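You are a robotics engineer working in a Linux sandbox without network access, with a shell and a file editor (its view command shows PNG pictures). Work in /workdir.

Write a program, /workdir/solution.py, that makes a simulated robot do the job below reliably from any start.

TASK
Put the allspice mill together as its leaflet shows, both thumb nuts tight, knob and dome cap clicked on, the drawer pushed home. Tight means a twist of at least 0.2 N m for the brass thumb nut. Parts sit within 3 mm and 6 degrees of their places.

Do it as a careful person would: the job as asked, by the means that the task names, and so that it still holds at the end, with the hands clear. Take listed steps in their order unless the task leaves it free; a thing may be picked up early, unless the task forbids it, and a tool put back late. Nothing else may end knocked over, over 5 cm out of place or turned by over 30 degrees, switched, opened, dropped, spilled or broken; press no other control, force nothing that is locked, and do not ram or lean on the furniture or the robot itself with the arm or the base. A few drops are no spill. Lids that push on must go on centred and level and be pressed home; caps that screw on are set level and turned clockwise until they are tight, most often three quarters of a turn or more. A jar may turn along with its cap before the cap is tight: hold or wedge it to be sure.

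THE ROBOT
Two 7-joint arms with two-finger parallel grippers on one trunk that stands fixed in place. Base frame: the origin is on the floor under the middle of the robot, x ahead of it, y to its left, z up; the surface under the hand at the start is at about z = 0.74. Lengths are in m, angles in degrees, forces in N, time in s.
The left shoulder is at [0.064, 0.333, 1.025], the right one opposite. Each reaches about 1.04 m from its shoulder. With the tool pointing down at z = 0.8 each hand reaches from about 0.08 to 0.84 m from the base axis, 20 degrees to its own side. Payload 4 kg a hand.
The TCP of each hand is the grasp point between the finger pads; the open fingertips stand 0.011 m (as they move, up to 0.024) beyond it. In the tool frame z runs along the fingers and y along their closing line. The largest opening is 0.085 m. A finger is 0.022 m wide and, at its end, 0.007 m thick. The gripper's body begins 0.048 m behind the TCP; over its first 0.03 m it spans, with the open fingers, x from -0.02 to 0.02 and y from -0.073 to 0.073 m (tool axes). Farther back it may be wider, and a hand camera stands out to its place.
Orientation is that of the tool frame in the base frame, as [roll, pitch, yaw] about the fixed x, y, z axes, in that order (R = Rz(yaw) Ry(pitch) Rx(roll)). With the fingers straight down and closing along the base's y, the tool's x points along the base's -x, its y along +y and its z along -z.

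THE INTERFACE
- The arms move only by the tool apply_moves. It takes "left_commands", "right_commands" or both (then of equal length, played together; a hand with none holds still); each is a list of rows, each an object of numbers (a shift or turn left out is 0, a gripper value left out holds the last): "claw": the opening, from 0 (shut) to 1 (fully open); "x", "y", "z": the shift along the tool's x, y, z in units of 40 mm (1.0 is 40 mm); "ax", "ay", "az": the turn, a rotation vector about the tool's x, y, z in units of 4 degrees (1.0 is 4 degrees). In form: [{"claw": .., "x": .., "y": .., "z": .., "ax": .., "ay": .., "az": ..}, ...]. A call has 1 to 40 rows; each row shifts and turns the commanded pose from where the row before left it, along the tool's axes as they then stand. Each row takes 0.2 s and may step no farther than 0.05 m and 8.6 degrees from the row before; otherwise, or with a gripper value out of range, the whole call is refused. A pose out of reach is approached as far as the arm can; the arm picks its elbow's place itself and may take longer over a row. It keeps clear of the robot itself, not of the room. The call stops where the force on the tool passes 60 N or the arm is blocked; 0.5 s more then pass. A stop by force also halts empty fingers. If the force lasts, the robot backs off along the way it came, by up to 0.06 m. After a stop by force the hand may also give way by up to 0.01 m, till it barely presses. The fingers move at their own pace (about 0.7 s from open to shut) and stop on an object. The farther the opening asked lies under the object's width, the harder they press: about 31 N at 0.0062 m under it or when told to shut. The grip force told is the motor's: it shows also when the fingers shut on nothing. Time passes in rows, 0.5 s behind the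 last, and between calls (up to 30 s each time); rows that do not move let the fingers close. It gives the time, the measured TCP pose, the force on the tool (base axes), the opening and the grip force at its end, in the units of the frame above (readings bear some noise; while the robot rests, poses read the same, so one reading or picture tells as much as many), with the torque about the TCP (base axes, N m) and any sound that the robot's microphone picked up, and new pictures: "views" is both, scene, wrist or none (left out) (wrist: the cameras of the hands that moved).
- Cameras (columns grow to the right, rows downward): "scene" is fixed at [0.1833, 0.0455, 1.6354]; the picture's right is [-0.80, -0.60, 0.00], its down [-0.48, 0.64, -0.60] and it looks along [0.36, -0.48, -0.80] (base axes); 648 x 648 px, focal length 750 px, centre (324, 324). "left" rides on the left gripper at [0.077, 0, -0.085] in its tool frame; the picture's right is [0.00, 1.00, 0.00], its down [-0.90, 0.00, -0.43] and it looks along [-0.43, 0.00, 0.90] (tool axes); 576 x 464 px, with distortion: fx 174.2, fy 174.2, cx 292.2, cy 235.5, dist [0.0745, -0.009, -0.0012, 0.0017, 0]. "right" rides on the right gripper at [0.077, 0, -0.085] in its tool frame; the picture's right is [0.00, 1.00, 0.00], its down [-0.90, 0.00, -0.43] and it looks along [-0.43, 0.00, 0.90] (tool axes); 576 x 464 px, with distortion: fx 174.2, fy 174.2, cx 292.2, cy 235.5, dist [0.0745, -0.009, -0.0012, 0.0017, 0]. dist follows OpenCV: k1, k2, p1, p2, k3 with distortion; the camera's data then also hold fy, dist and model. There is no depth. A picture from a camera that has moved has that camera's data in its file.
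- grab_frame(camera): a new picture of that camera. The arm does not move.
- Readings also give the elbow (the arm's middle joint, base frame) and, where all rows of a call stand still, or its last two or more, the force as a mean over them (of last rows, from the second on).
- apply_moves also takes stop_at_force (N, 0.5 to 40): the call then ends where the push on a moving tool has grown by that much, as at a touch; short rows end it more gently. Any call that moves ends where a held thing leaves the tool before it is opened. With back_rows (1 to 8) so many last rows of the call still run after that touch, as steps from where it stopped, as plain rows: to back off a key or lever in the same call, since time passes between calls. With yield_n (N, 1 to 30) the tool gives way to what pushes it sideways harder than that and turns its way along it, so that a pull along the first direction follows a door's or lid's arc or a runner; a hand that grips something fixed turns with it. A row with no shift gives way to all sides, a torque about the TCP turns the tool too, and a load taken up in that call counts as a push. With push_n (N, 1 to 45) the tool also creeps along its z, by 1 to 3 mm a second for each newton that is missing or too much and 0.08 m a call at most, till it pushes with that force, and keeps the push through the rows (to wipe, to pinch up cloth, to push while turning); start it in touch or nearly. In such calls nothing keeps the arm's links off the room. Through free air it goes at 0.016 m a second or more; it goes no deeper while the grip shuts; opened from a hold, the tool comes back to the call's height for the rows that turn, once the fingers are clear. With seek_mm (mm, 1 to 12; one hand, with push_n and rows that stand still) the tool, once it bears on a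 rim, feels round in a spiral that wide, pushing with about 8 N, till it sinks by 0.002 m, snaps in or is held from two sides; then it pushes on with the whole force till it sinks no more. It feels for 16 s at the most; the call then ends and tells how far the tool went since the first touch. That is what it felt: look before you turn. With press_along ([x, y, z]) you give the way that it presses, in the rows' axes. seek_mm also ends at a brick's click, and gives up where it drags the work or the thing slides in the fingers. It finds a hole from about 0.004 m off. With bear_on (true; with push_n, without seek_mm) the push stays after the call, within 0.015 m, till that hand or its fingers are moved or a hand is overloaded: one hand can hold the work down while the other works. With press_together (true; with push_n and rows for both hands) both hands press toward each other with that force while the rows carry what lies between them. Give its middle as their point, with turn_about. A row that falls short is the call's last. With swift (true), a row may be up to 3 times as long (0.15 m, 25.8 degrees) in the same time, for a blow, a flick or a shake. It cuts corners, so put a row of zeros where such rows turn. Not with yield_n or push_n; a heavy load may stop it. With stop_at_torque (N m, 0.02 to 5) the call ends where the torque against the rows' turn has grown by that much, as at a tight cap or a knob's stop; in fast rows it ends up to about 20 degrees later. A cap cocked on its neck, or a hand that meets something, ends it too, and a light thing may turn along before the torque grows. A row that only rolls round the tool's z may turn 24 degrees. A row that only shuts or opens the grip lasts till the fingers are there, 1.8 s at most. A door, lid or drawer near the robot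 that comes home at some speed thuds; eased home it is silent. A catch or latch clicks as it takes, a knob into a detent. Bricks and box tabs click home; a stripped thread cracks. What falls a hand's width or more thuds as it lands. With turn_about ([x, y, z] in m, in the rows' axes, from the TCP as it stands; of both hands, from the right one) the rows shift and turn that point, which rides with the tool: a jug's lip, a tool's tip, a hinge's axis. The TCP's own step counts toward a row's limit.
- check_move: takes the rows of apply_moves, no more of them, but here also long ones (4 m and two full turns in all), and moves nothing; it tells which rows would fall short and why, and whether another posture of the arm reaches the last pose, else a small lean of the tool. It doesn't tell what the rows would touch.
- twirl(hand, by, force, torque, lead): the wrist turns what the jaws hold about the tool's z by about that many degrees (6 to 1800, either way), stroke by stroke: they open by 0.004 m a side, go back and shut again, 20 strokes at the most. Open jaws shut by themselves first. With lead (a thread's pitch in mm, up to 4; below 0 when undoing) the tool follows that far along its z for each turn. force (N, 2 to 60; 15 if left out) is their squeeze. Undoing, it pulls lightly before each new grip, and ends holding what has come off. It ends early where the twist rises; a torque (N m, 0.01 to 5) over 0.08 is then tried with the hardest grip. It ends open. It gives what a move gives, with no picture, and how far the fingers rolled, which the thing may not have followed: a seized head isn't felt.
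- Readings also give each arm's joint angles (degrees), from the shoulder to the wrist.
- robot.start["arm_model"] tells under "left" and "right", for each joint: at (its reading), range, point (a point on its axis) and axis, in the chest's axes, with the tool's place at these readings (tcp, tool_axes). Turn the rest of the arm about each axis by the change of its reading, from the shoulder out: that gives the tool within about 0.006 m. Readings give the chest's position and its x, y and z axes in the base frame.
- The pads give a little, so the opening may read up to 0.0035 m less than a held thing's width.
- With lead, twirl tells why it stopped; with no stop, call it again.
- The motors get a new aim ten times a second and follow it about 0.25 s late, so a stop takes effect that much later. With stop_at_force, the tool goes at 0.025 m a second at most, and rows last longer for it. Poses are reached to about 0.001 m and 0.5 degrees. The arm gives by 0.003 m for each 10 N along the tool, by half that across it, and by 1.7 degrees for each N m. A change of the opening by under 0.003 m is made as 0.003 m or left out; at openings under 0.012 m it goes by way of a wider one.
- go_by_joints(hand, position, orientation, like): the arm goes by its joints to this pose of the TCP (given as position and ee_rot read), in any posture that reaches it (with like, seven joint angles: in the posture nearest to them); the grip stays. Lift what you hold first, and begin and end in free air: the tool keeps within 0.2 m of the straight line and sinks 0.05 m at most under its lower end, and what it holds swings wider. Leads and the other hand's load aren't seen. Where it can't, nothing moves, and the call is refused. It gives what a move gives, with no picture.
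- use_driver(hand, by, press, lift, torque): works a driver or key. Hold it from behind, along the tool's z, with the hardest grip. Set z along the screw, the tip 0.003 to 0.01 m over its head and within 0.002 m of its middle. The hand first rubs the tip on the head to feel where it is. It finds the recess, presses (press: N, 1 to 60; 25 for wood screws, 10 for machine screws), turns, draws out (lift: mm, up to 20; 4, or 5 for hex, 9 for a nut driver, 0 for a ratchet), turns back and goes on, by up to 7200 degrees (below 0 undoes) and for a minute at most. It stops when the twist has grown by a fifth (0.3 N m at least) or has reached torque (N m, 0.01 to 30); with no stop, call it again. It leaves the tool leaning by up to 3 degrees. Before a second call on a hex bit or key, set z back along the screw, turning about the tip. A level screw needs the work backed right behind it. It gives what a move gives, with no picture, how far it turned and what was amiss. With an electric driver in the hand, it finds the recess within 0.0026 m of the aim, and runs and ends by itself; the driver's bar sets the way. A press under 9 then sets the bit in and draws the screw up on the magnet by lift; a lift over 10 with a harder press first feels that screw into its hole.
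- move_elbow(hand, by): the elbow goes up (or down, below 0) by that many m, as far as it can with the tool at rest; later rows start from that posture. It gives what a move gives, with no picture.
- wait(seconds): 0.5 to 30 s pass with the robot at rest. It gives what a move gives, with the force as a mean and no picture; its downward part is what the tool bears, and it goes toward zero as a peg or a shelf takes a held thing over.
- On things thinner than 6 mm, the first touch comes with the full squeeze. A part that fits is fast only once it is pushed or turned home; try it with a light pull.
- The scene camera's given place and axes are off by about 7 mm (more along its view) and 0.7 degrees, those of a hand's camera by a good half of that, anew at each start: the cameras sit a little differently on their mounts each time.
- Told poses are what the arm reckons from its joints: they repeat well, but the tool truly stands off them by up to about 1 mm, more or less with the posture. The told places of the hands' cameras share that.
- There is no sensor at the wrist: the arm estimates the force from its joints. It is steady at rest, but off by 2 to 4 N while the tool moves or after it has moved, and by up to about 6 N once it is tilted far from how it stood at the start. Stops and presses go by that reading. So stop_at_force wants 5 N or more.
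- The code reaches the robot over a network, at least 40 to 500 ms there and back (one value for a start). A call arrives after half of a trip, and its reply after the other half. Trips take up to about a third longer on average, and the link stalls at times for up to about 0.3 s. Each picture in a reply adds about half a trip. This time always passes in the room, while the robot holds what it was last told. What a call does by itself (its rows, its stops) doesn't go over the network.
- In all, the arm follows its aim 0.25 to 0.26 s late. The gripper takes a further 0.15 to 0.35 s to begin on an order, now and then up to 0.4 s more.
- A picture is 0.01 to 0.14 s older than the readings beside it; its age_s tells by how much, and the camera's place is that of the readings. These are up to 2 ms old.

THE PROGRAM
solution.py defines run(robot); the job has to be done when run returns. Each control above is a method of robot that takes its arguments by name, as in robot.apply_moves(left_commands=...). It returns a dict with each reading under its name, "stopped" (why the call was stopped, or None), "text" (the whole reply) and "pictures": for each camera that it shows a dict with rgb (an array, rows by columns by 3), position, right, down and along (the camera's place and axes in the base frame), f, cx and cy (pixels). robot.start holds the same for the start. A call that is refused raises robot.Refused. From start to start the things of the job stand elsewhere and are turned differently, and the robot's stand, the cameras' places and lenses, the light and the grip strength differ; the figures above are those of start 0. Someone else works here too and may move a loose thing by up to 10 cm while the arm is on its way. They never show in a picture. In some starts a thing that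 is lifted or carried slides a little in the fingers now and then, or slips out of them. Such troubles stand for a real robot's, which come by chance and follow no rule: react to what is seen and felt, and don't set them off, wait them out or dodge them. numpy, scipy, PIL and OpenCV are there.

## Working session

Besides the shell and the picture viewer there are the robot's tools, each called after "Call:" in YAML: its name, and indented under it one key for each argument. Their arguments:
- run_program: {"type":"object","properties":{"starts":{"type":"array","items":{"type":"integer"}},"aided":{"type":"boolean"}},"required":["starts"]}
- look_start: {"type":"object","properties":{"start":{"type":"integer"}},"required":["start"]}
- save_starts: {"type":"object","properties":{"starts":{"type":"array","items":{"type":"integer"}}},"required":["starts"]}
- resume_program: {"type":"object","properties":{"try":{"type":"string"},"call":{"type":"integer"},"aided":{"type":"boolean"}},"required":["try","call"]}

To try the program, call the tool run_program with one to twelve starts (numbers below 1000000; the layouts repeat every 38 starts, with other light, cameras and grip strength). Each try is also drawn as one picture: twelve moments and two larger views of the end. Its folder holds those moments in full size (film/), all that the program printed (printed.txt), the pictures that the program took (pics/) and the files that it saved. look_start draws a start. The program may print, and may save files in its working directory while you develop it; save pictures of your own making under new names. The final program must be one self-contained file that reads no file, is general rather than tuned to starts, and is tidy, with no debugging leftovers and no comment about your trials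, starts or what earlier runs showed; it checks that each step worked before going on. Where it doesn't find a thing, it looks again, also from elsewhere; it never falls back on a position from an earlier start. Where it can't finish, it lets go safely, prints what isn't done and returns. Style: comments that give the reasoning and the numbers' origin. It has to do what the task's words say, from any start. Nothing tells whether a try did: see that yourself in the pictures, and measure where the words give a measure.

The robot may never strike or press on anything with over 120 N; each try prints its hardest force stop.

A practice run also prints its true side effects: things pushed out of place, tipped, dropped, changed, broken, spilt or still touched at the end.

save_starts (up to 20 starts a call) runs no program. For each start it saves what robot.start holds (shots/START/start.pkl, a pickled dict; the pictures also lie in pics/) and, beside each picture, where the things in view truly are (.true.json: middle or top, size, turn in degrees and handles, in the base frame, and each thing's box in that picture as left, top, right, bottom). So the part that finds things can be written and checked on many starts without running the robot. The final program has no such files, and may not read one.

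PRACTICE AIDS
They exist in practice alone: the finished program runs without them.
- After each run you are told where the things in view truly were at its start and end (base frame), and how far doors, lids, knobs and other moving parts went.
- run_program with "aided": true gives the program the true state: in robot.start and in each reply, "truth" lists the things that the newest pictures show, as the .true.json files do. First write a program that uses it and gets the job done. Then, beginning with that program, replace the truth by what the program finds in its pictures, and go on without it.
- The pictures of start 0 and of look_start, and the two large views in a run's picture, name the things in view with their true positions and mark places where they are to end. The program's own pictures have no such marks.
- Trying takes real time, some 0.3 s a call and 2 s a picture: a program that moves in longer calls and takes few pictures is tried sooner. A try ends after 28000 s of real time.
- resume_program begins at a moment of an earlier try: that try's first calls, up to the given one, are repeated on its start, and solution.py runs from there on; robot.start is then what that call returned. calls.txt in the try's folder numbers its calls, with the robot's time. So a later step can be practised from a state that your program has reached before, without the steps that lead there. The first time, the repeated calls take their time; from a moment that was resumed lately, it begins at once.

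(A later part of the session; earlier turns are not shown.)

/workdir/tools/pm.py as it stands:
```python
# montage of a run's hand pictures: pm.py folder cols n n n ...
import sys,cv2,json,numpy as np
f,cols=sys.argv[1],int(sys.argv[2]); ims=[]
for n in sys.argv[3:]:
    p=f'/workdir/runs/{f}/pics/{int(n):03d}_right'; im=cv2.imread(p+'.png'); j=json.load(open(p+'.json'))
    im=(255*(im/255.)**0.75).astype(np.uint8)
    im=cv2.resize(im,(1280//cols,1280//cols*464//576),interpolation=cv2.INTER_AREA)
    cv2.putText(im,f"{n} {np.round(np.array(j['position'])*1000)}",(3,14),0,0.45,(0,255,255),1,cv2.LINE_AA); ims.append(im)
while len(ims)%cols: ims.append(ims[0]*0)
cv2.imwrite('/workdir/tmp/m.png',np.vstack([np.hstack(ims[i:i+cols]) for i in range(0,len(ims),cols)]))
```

View /workdir/runs/040_start257/film.png

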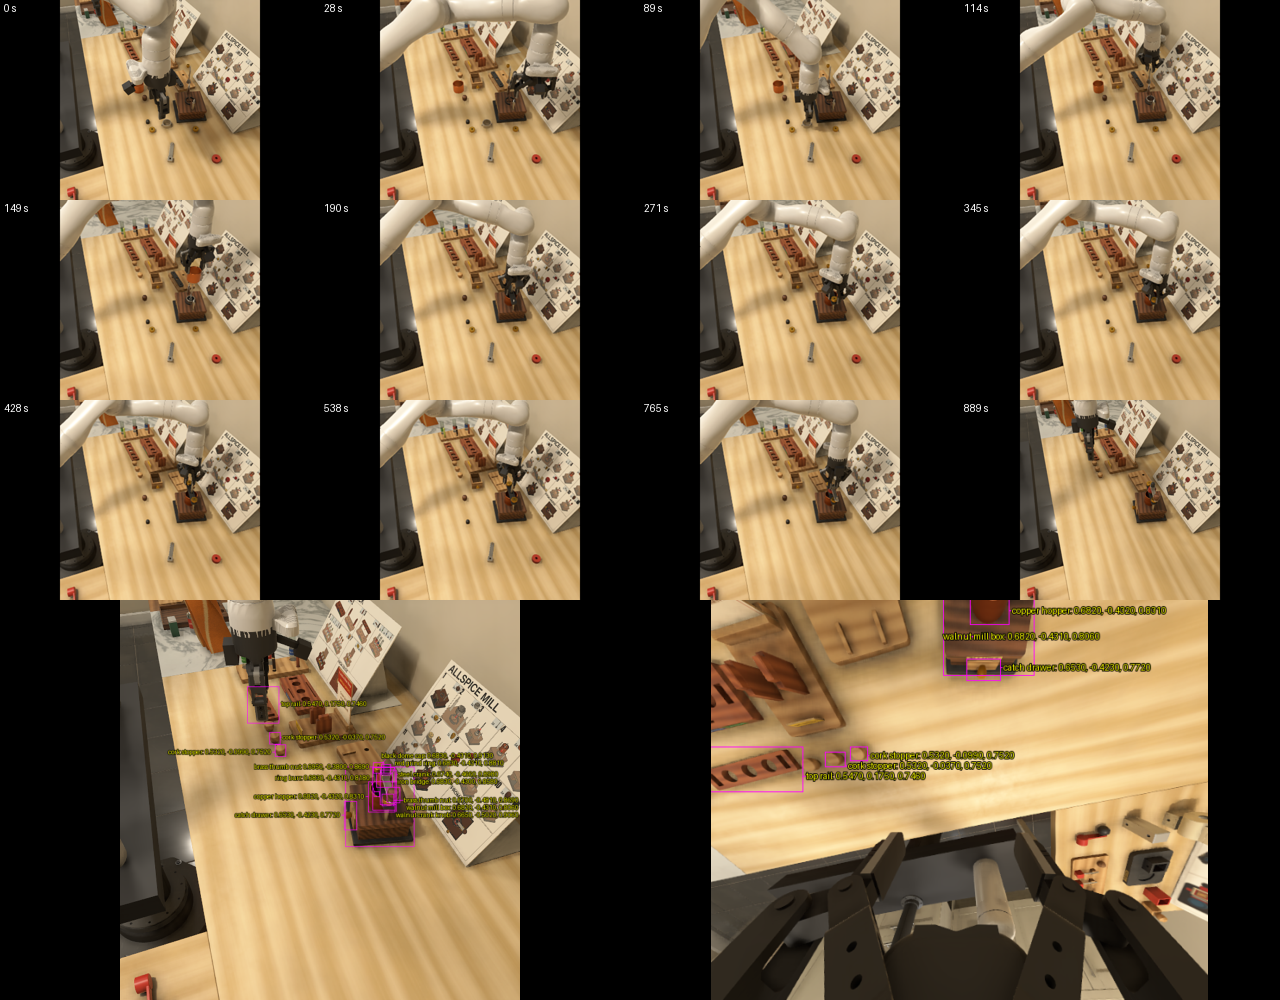

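View /workdir/runs/040_start259/film.png

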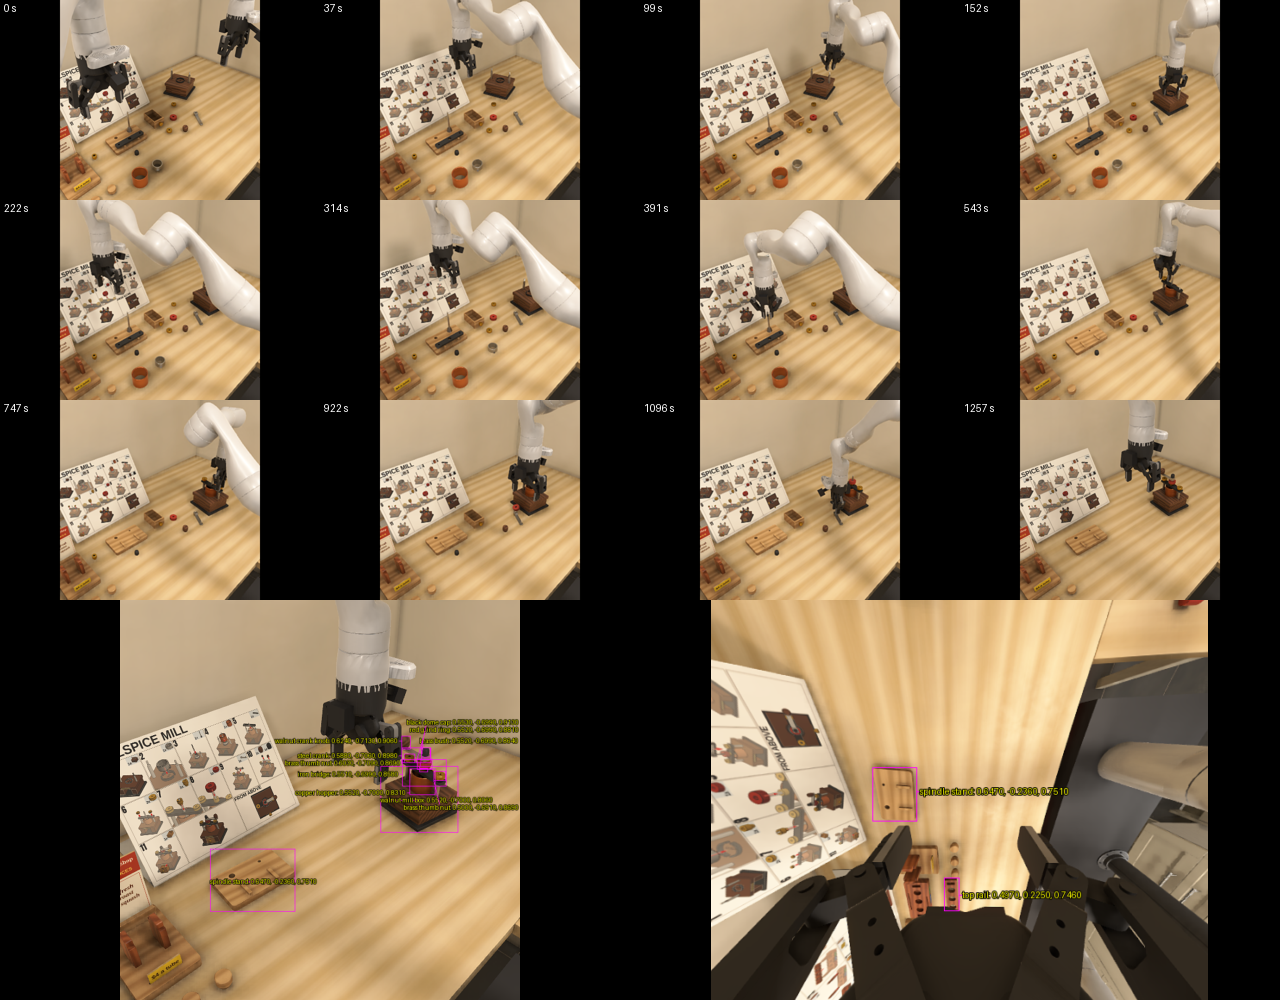

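```bash
cd /workdir; python3 tools/pm.py 040_start241 4 260 267 268 270 293 306 310 314; cp tmp/m.png tmp/m1.png; python3 tools/pm.py 040_start258 4 32 34 42 45 76 79 86 89; cp tmp/m.png tmp/m2.png; python3 tools/pm.py 040_start240 4 283 296 298 323; cp tmp/m.png tmp/a1.png;  python3 tools/pm.py 040_start245 4 178 182 207 258; cp tmp/m.png tmp/a2.png; python3 tools/pm.py 040_start259 4 70 106 354 380; cp tmp/m.png tmp/a3.png; python3 tools/pm.py 040_start257 4 266 271 294 298; python3 -c "
import cv2,numpy as np
cv2.imwrite('/workdir/tmp/m3.png',np.vstack([cv2.imread('/workdir/tmp/'+n+'.png') for n in ('a1','a2','a3','m')]))"; cmp solution.py tmp/sol_039.py && echo same; grep -n "open(\|pickle\|truth\|import os\|sleep" solution.py
```

```text
same
```

View /workdir/tmp/m1.png

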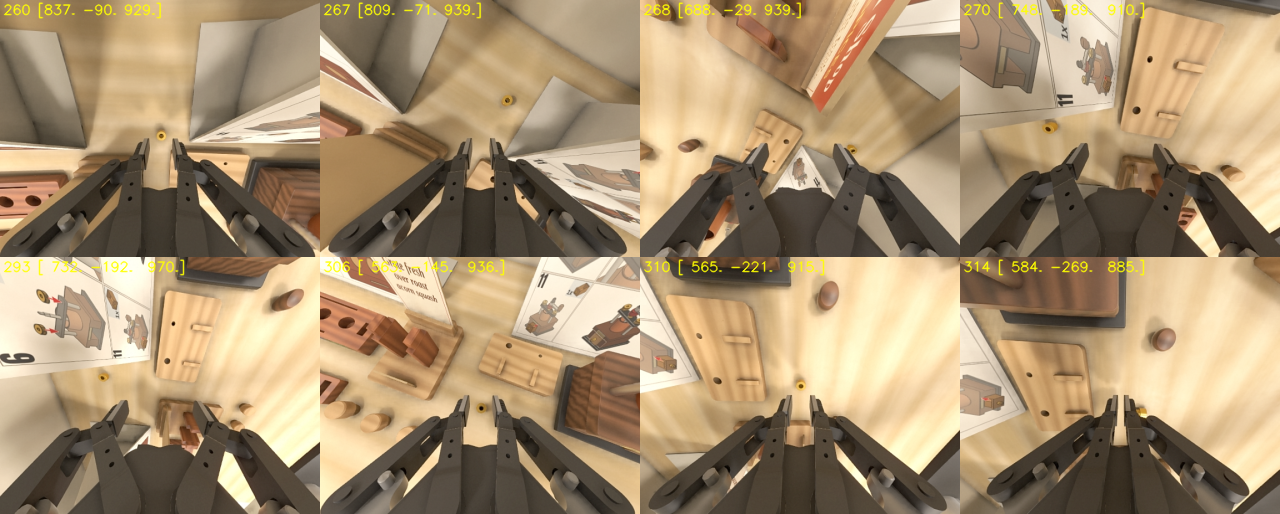

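View /workdir/tmp/m2.png

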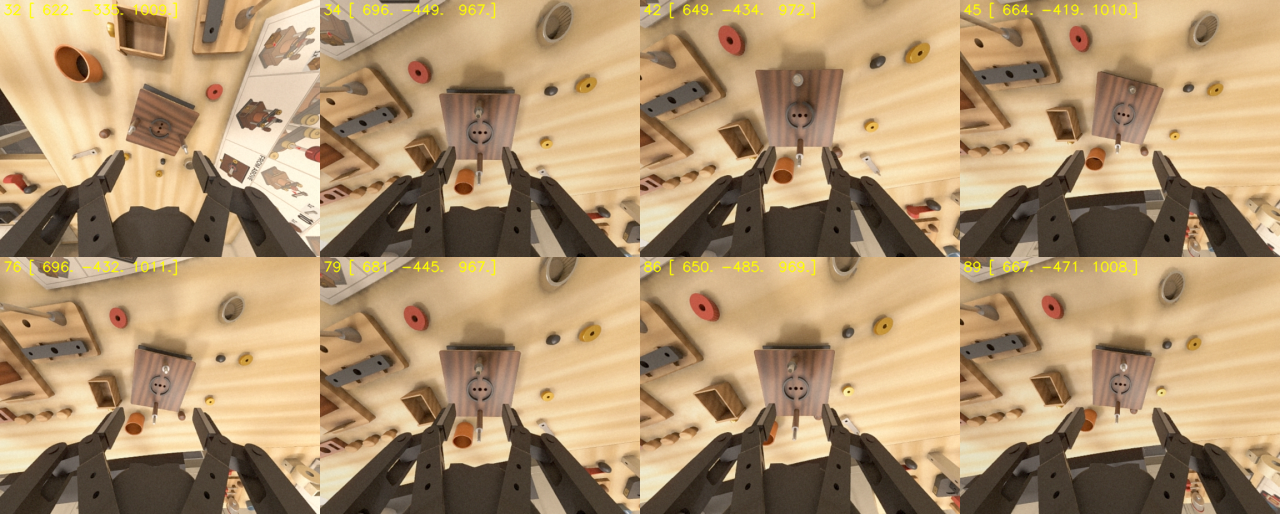

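View /workdir/tmp/m3.png

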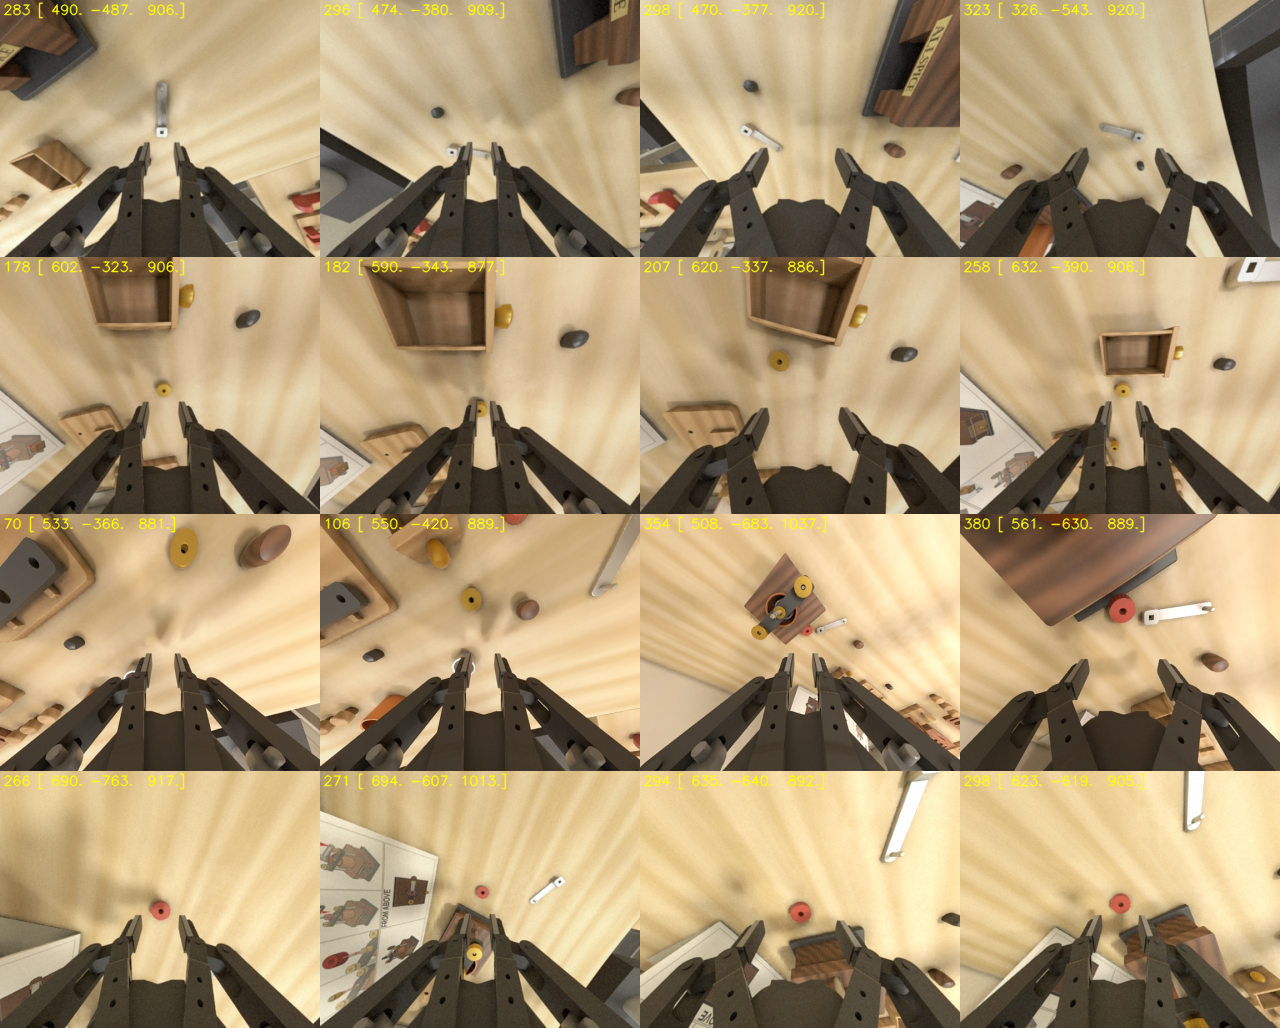

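```bash
cd /workdir; python3 tools/pm.py 039_start229 4 297 301 328 331; cp tmp/m.png tmp/a1.png; python3 tools/pm.py 039_start231 4 296 300 324 326; cp tmp/m.png tmp/a2.png; python3 tools/pm.py 039_start236 4 86 91 117 121; cp tmp/m.png tmp/a3.png; python3 tools/pm.py 039_start242 4 260 283 382 405; python3 -c "
import cv2,numpy as np
cv2.imwrite('/workdir/tmp/m3.png',np.vstack([cv2.imread('/workdir/tmp/'+n+'.png') for n in ('a1','a2','a3','m')]))"; python3 -c "import ast;ast.parse(open('solution.py').read());print('ok')"; cmp solution.py runs/040_start265/solution.py && echo "same as run"
```

```text
ok
same as run
```

View /workdir/tmp/m3.png

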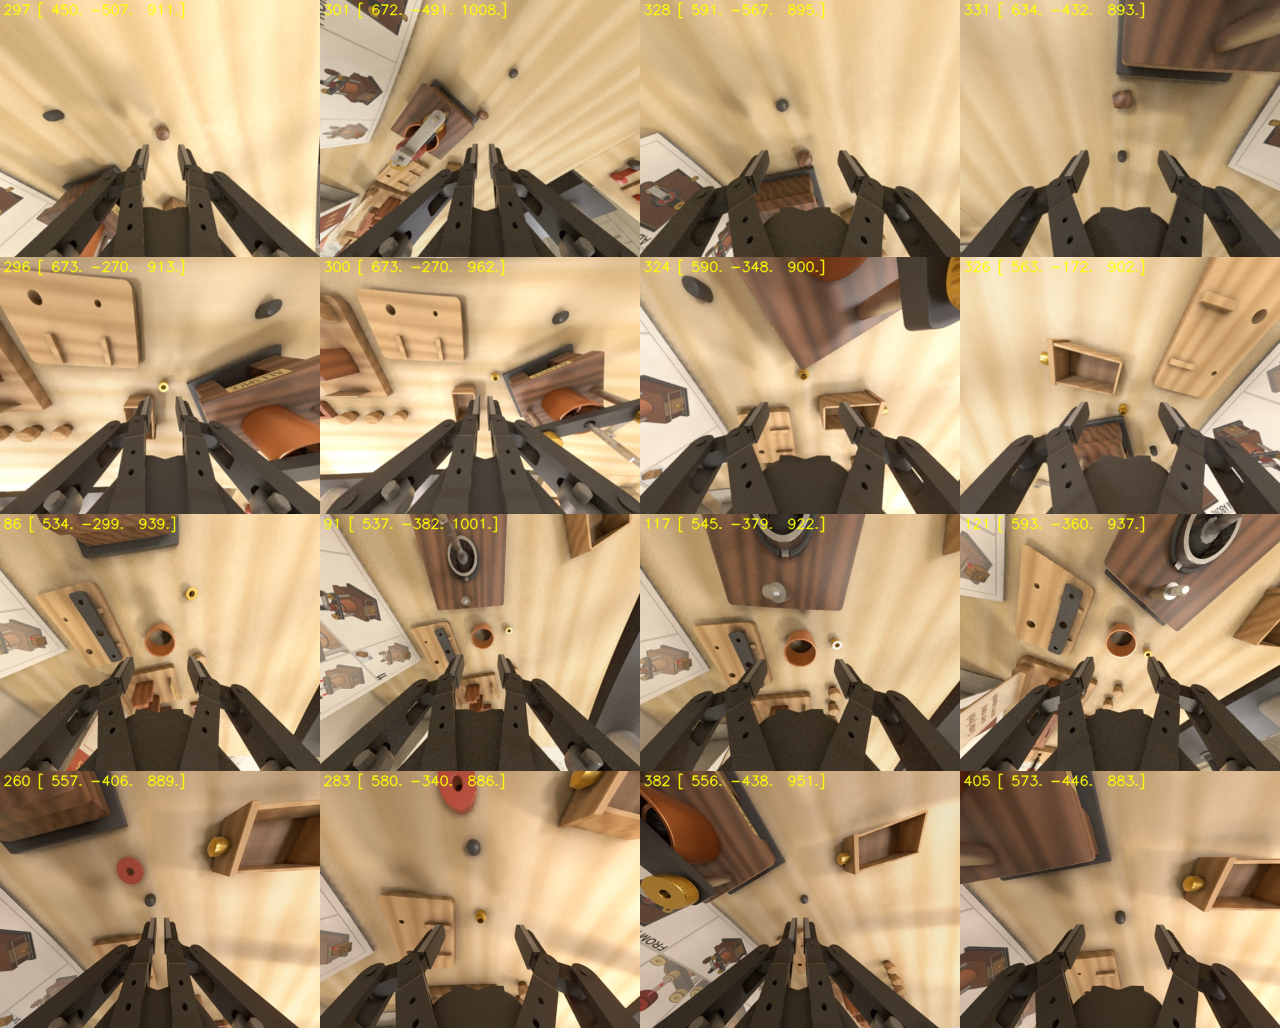

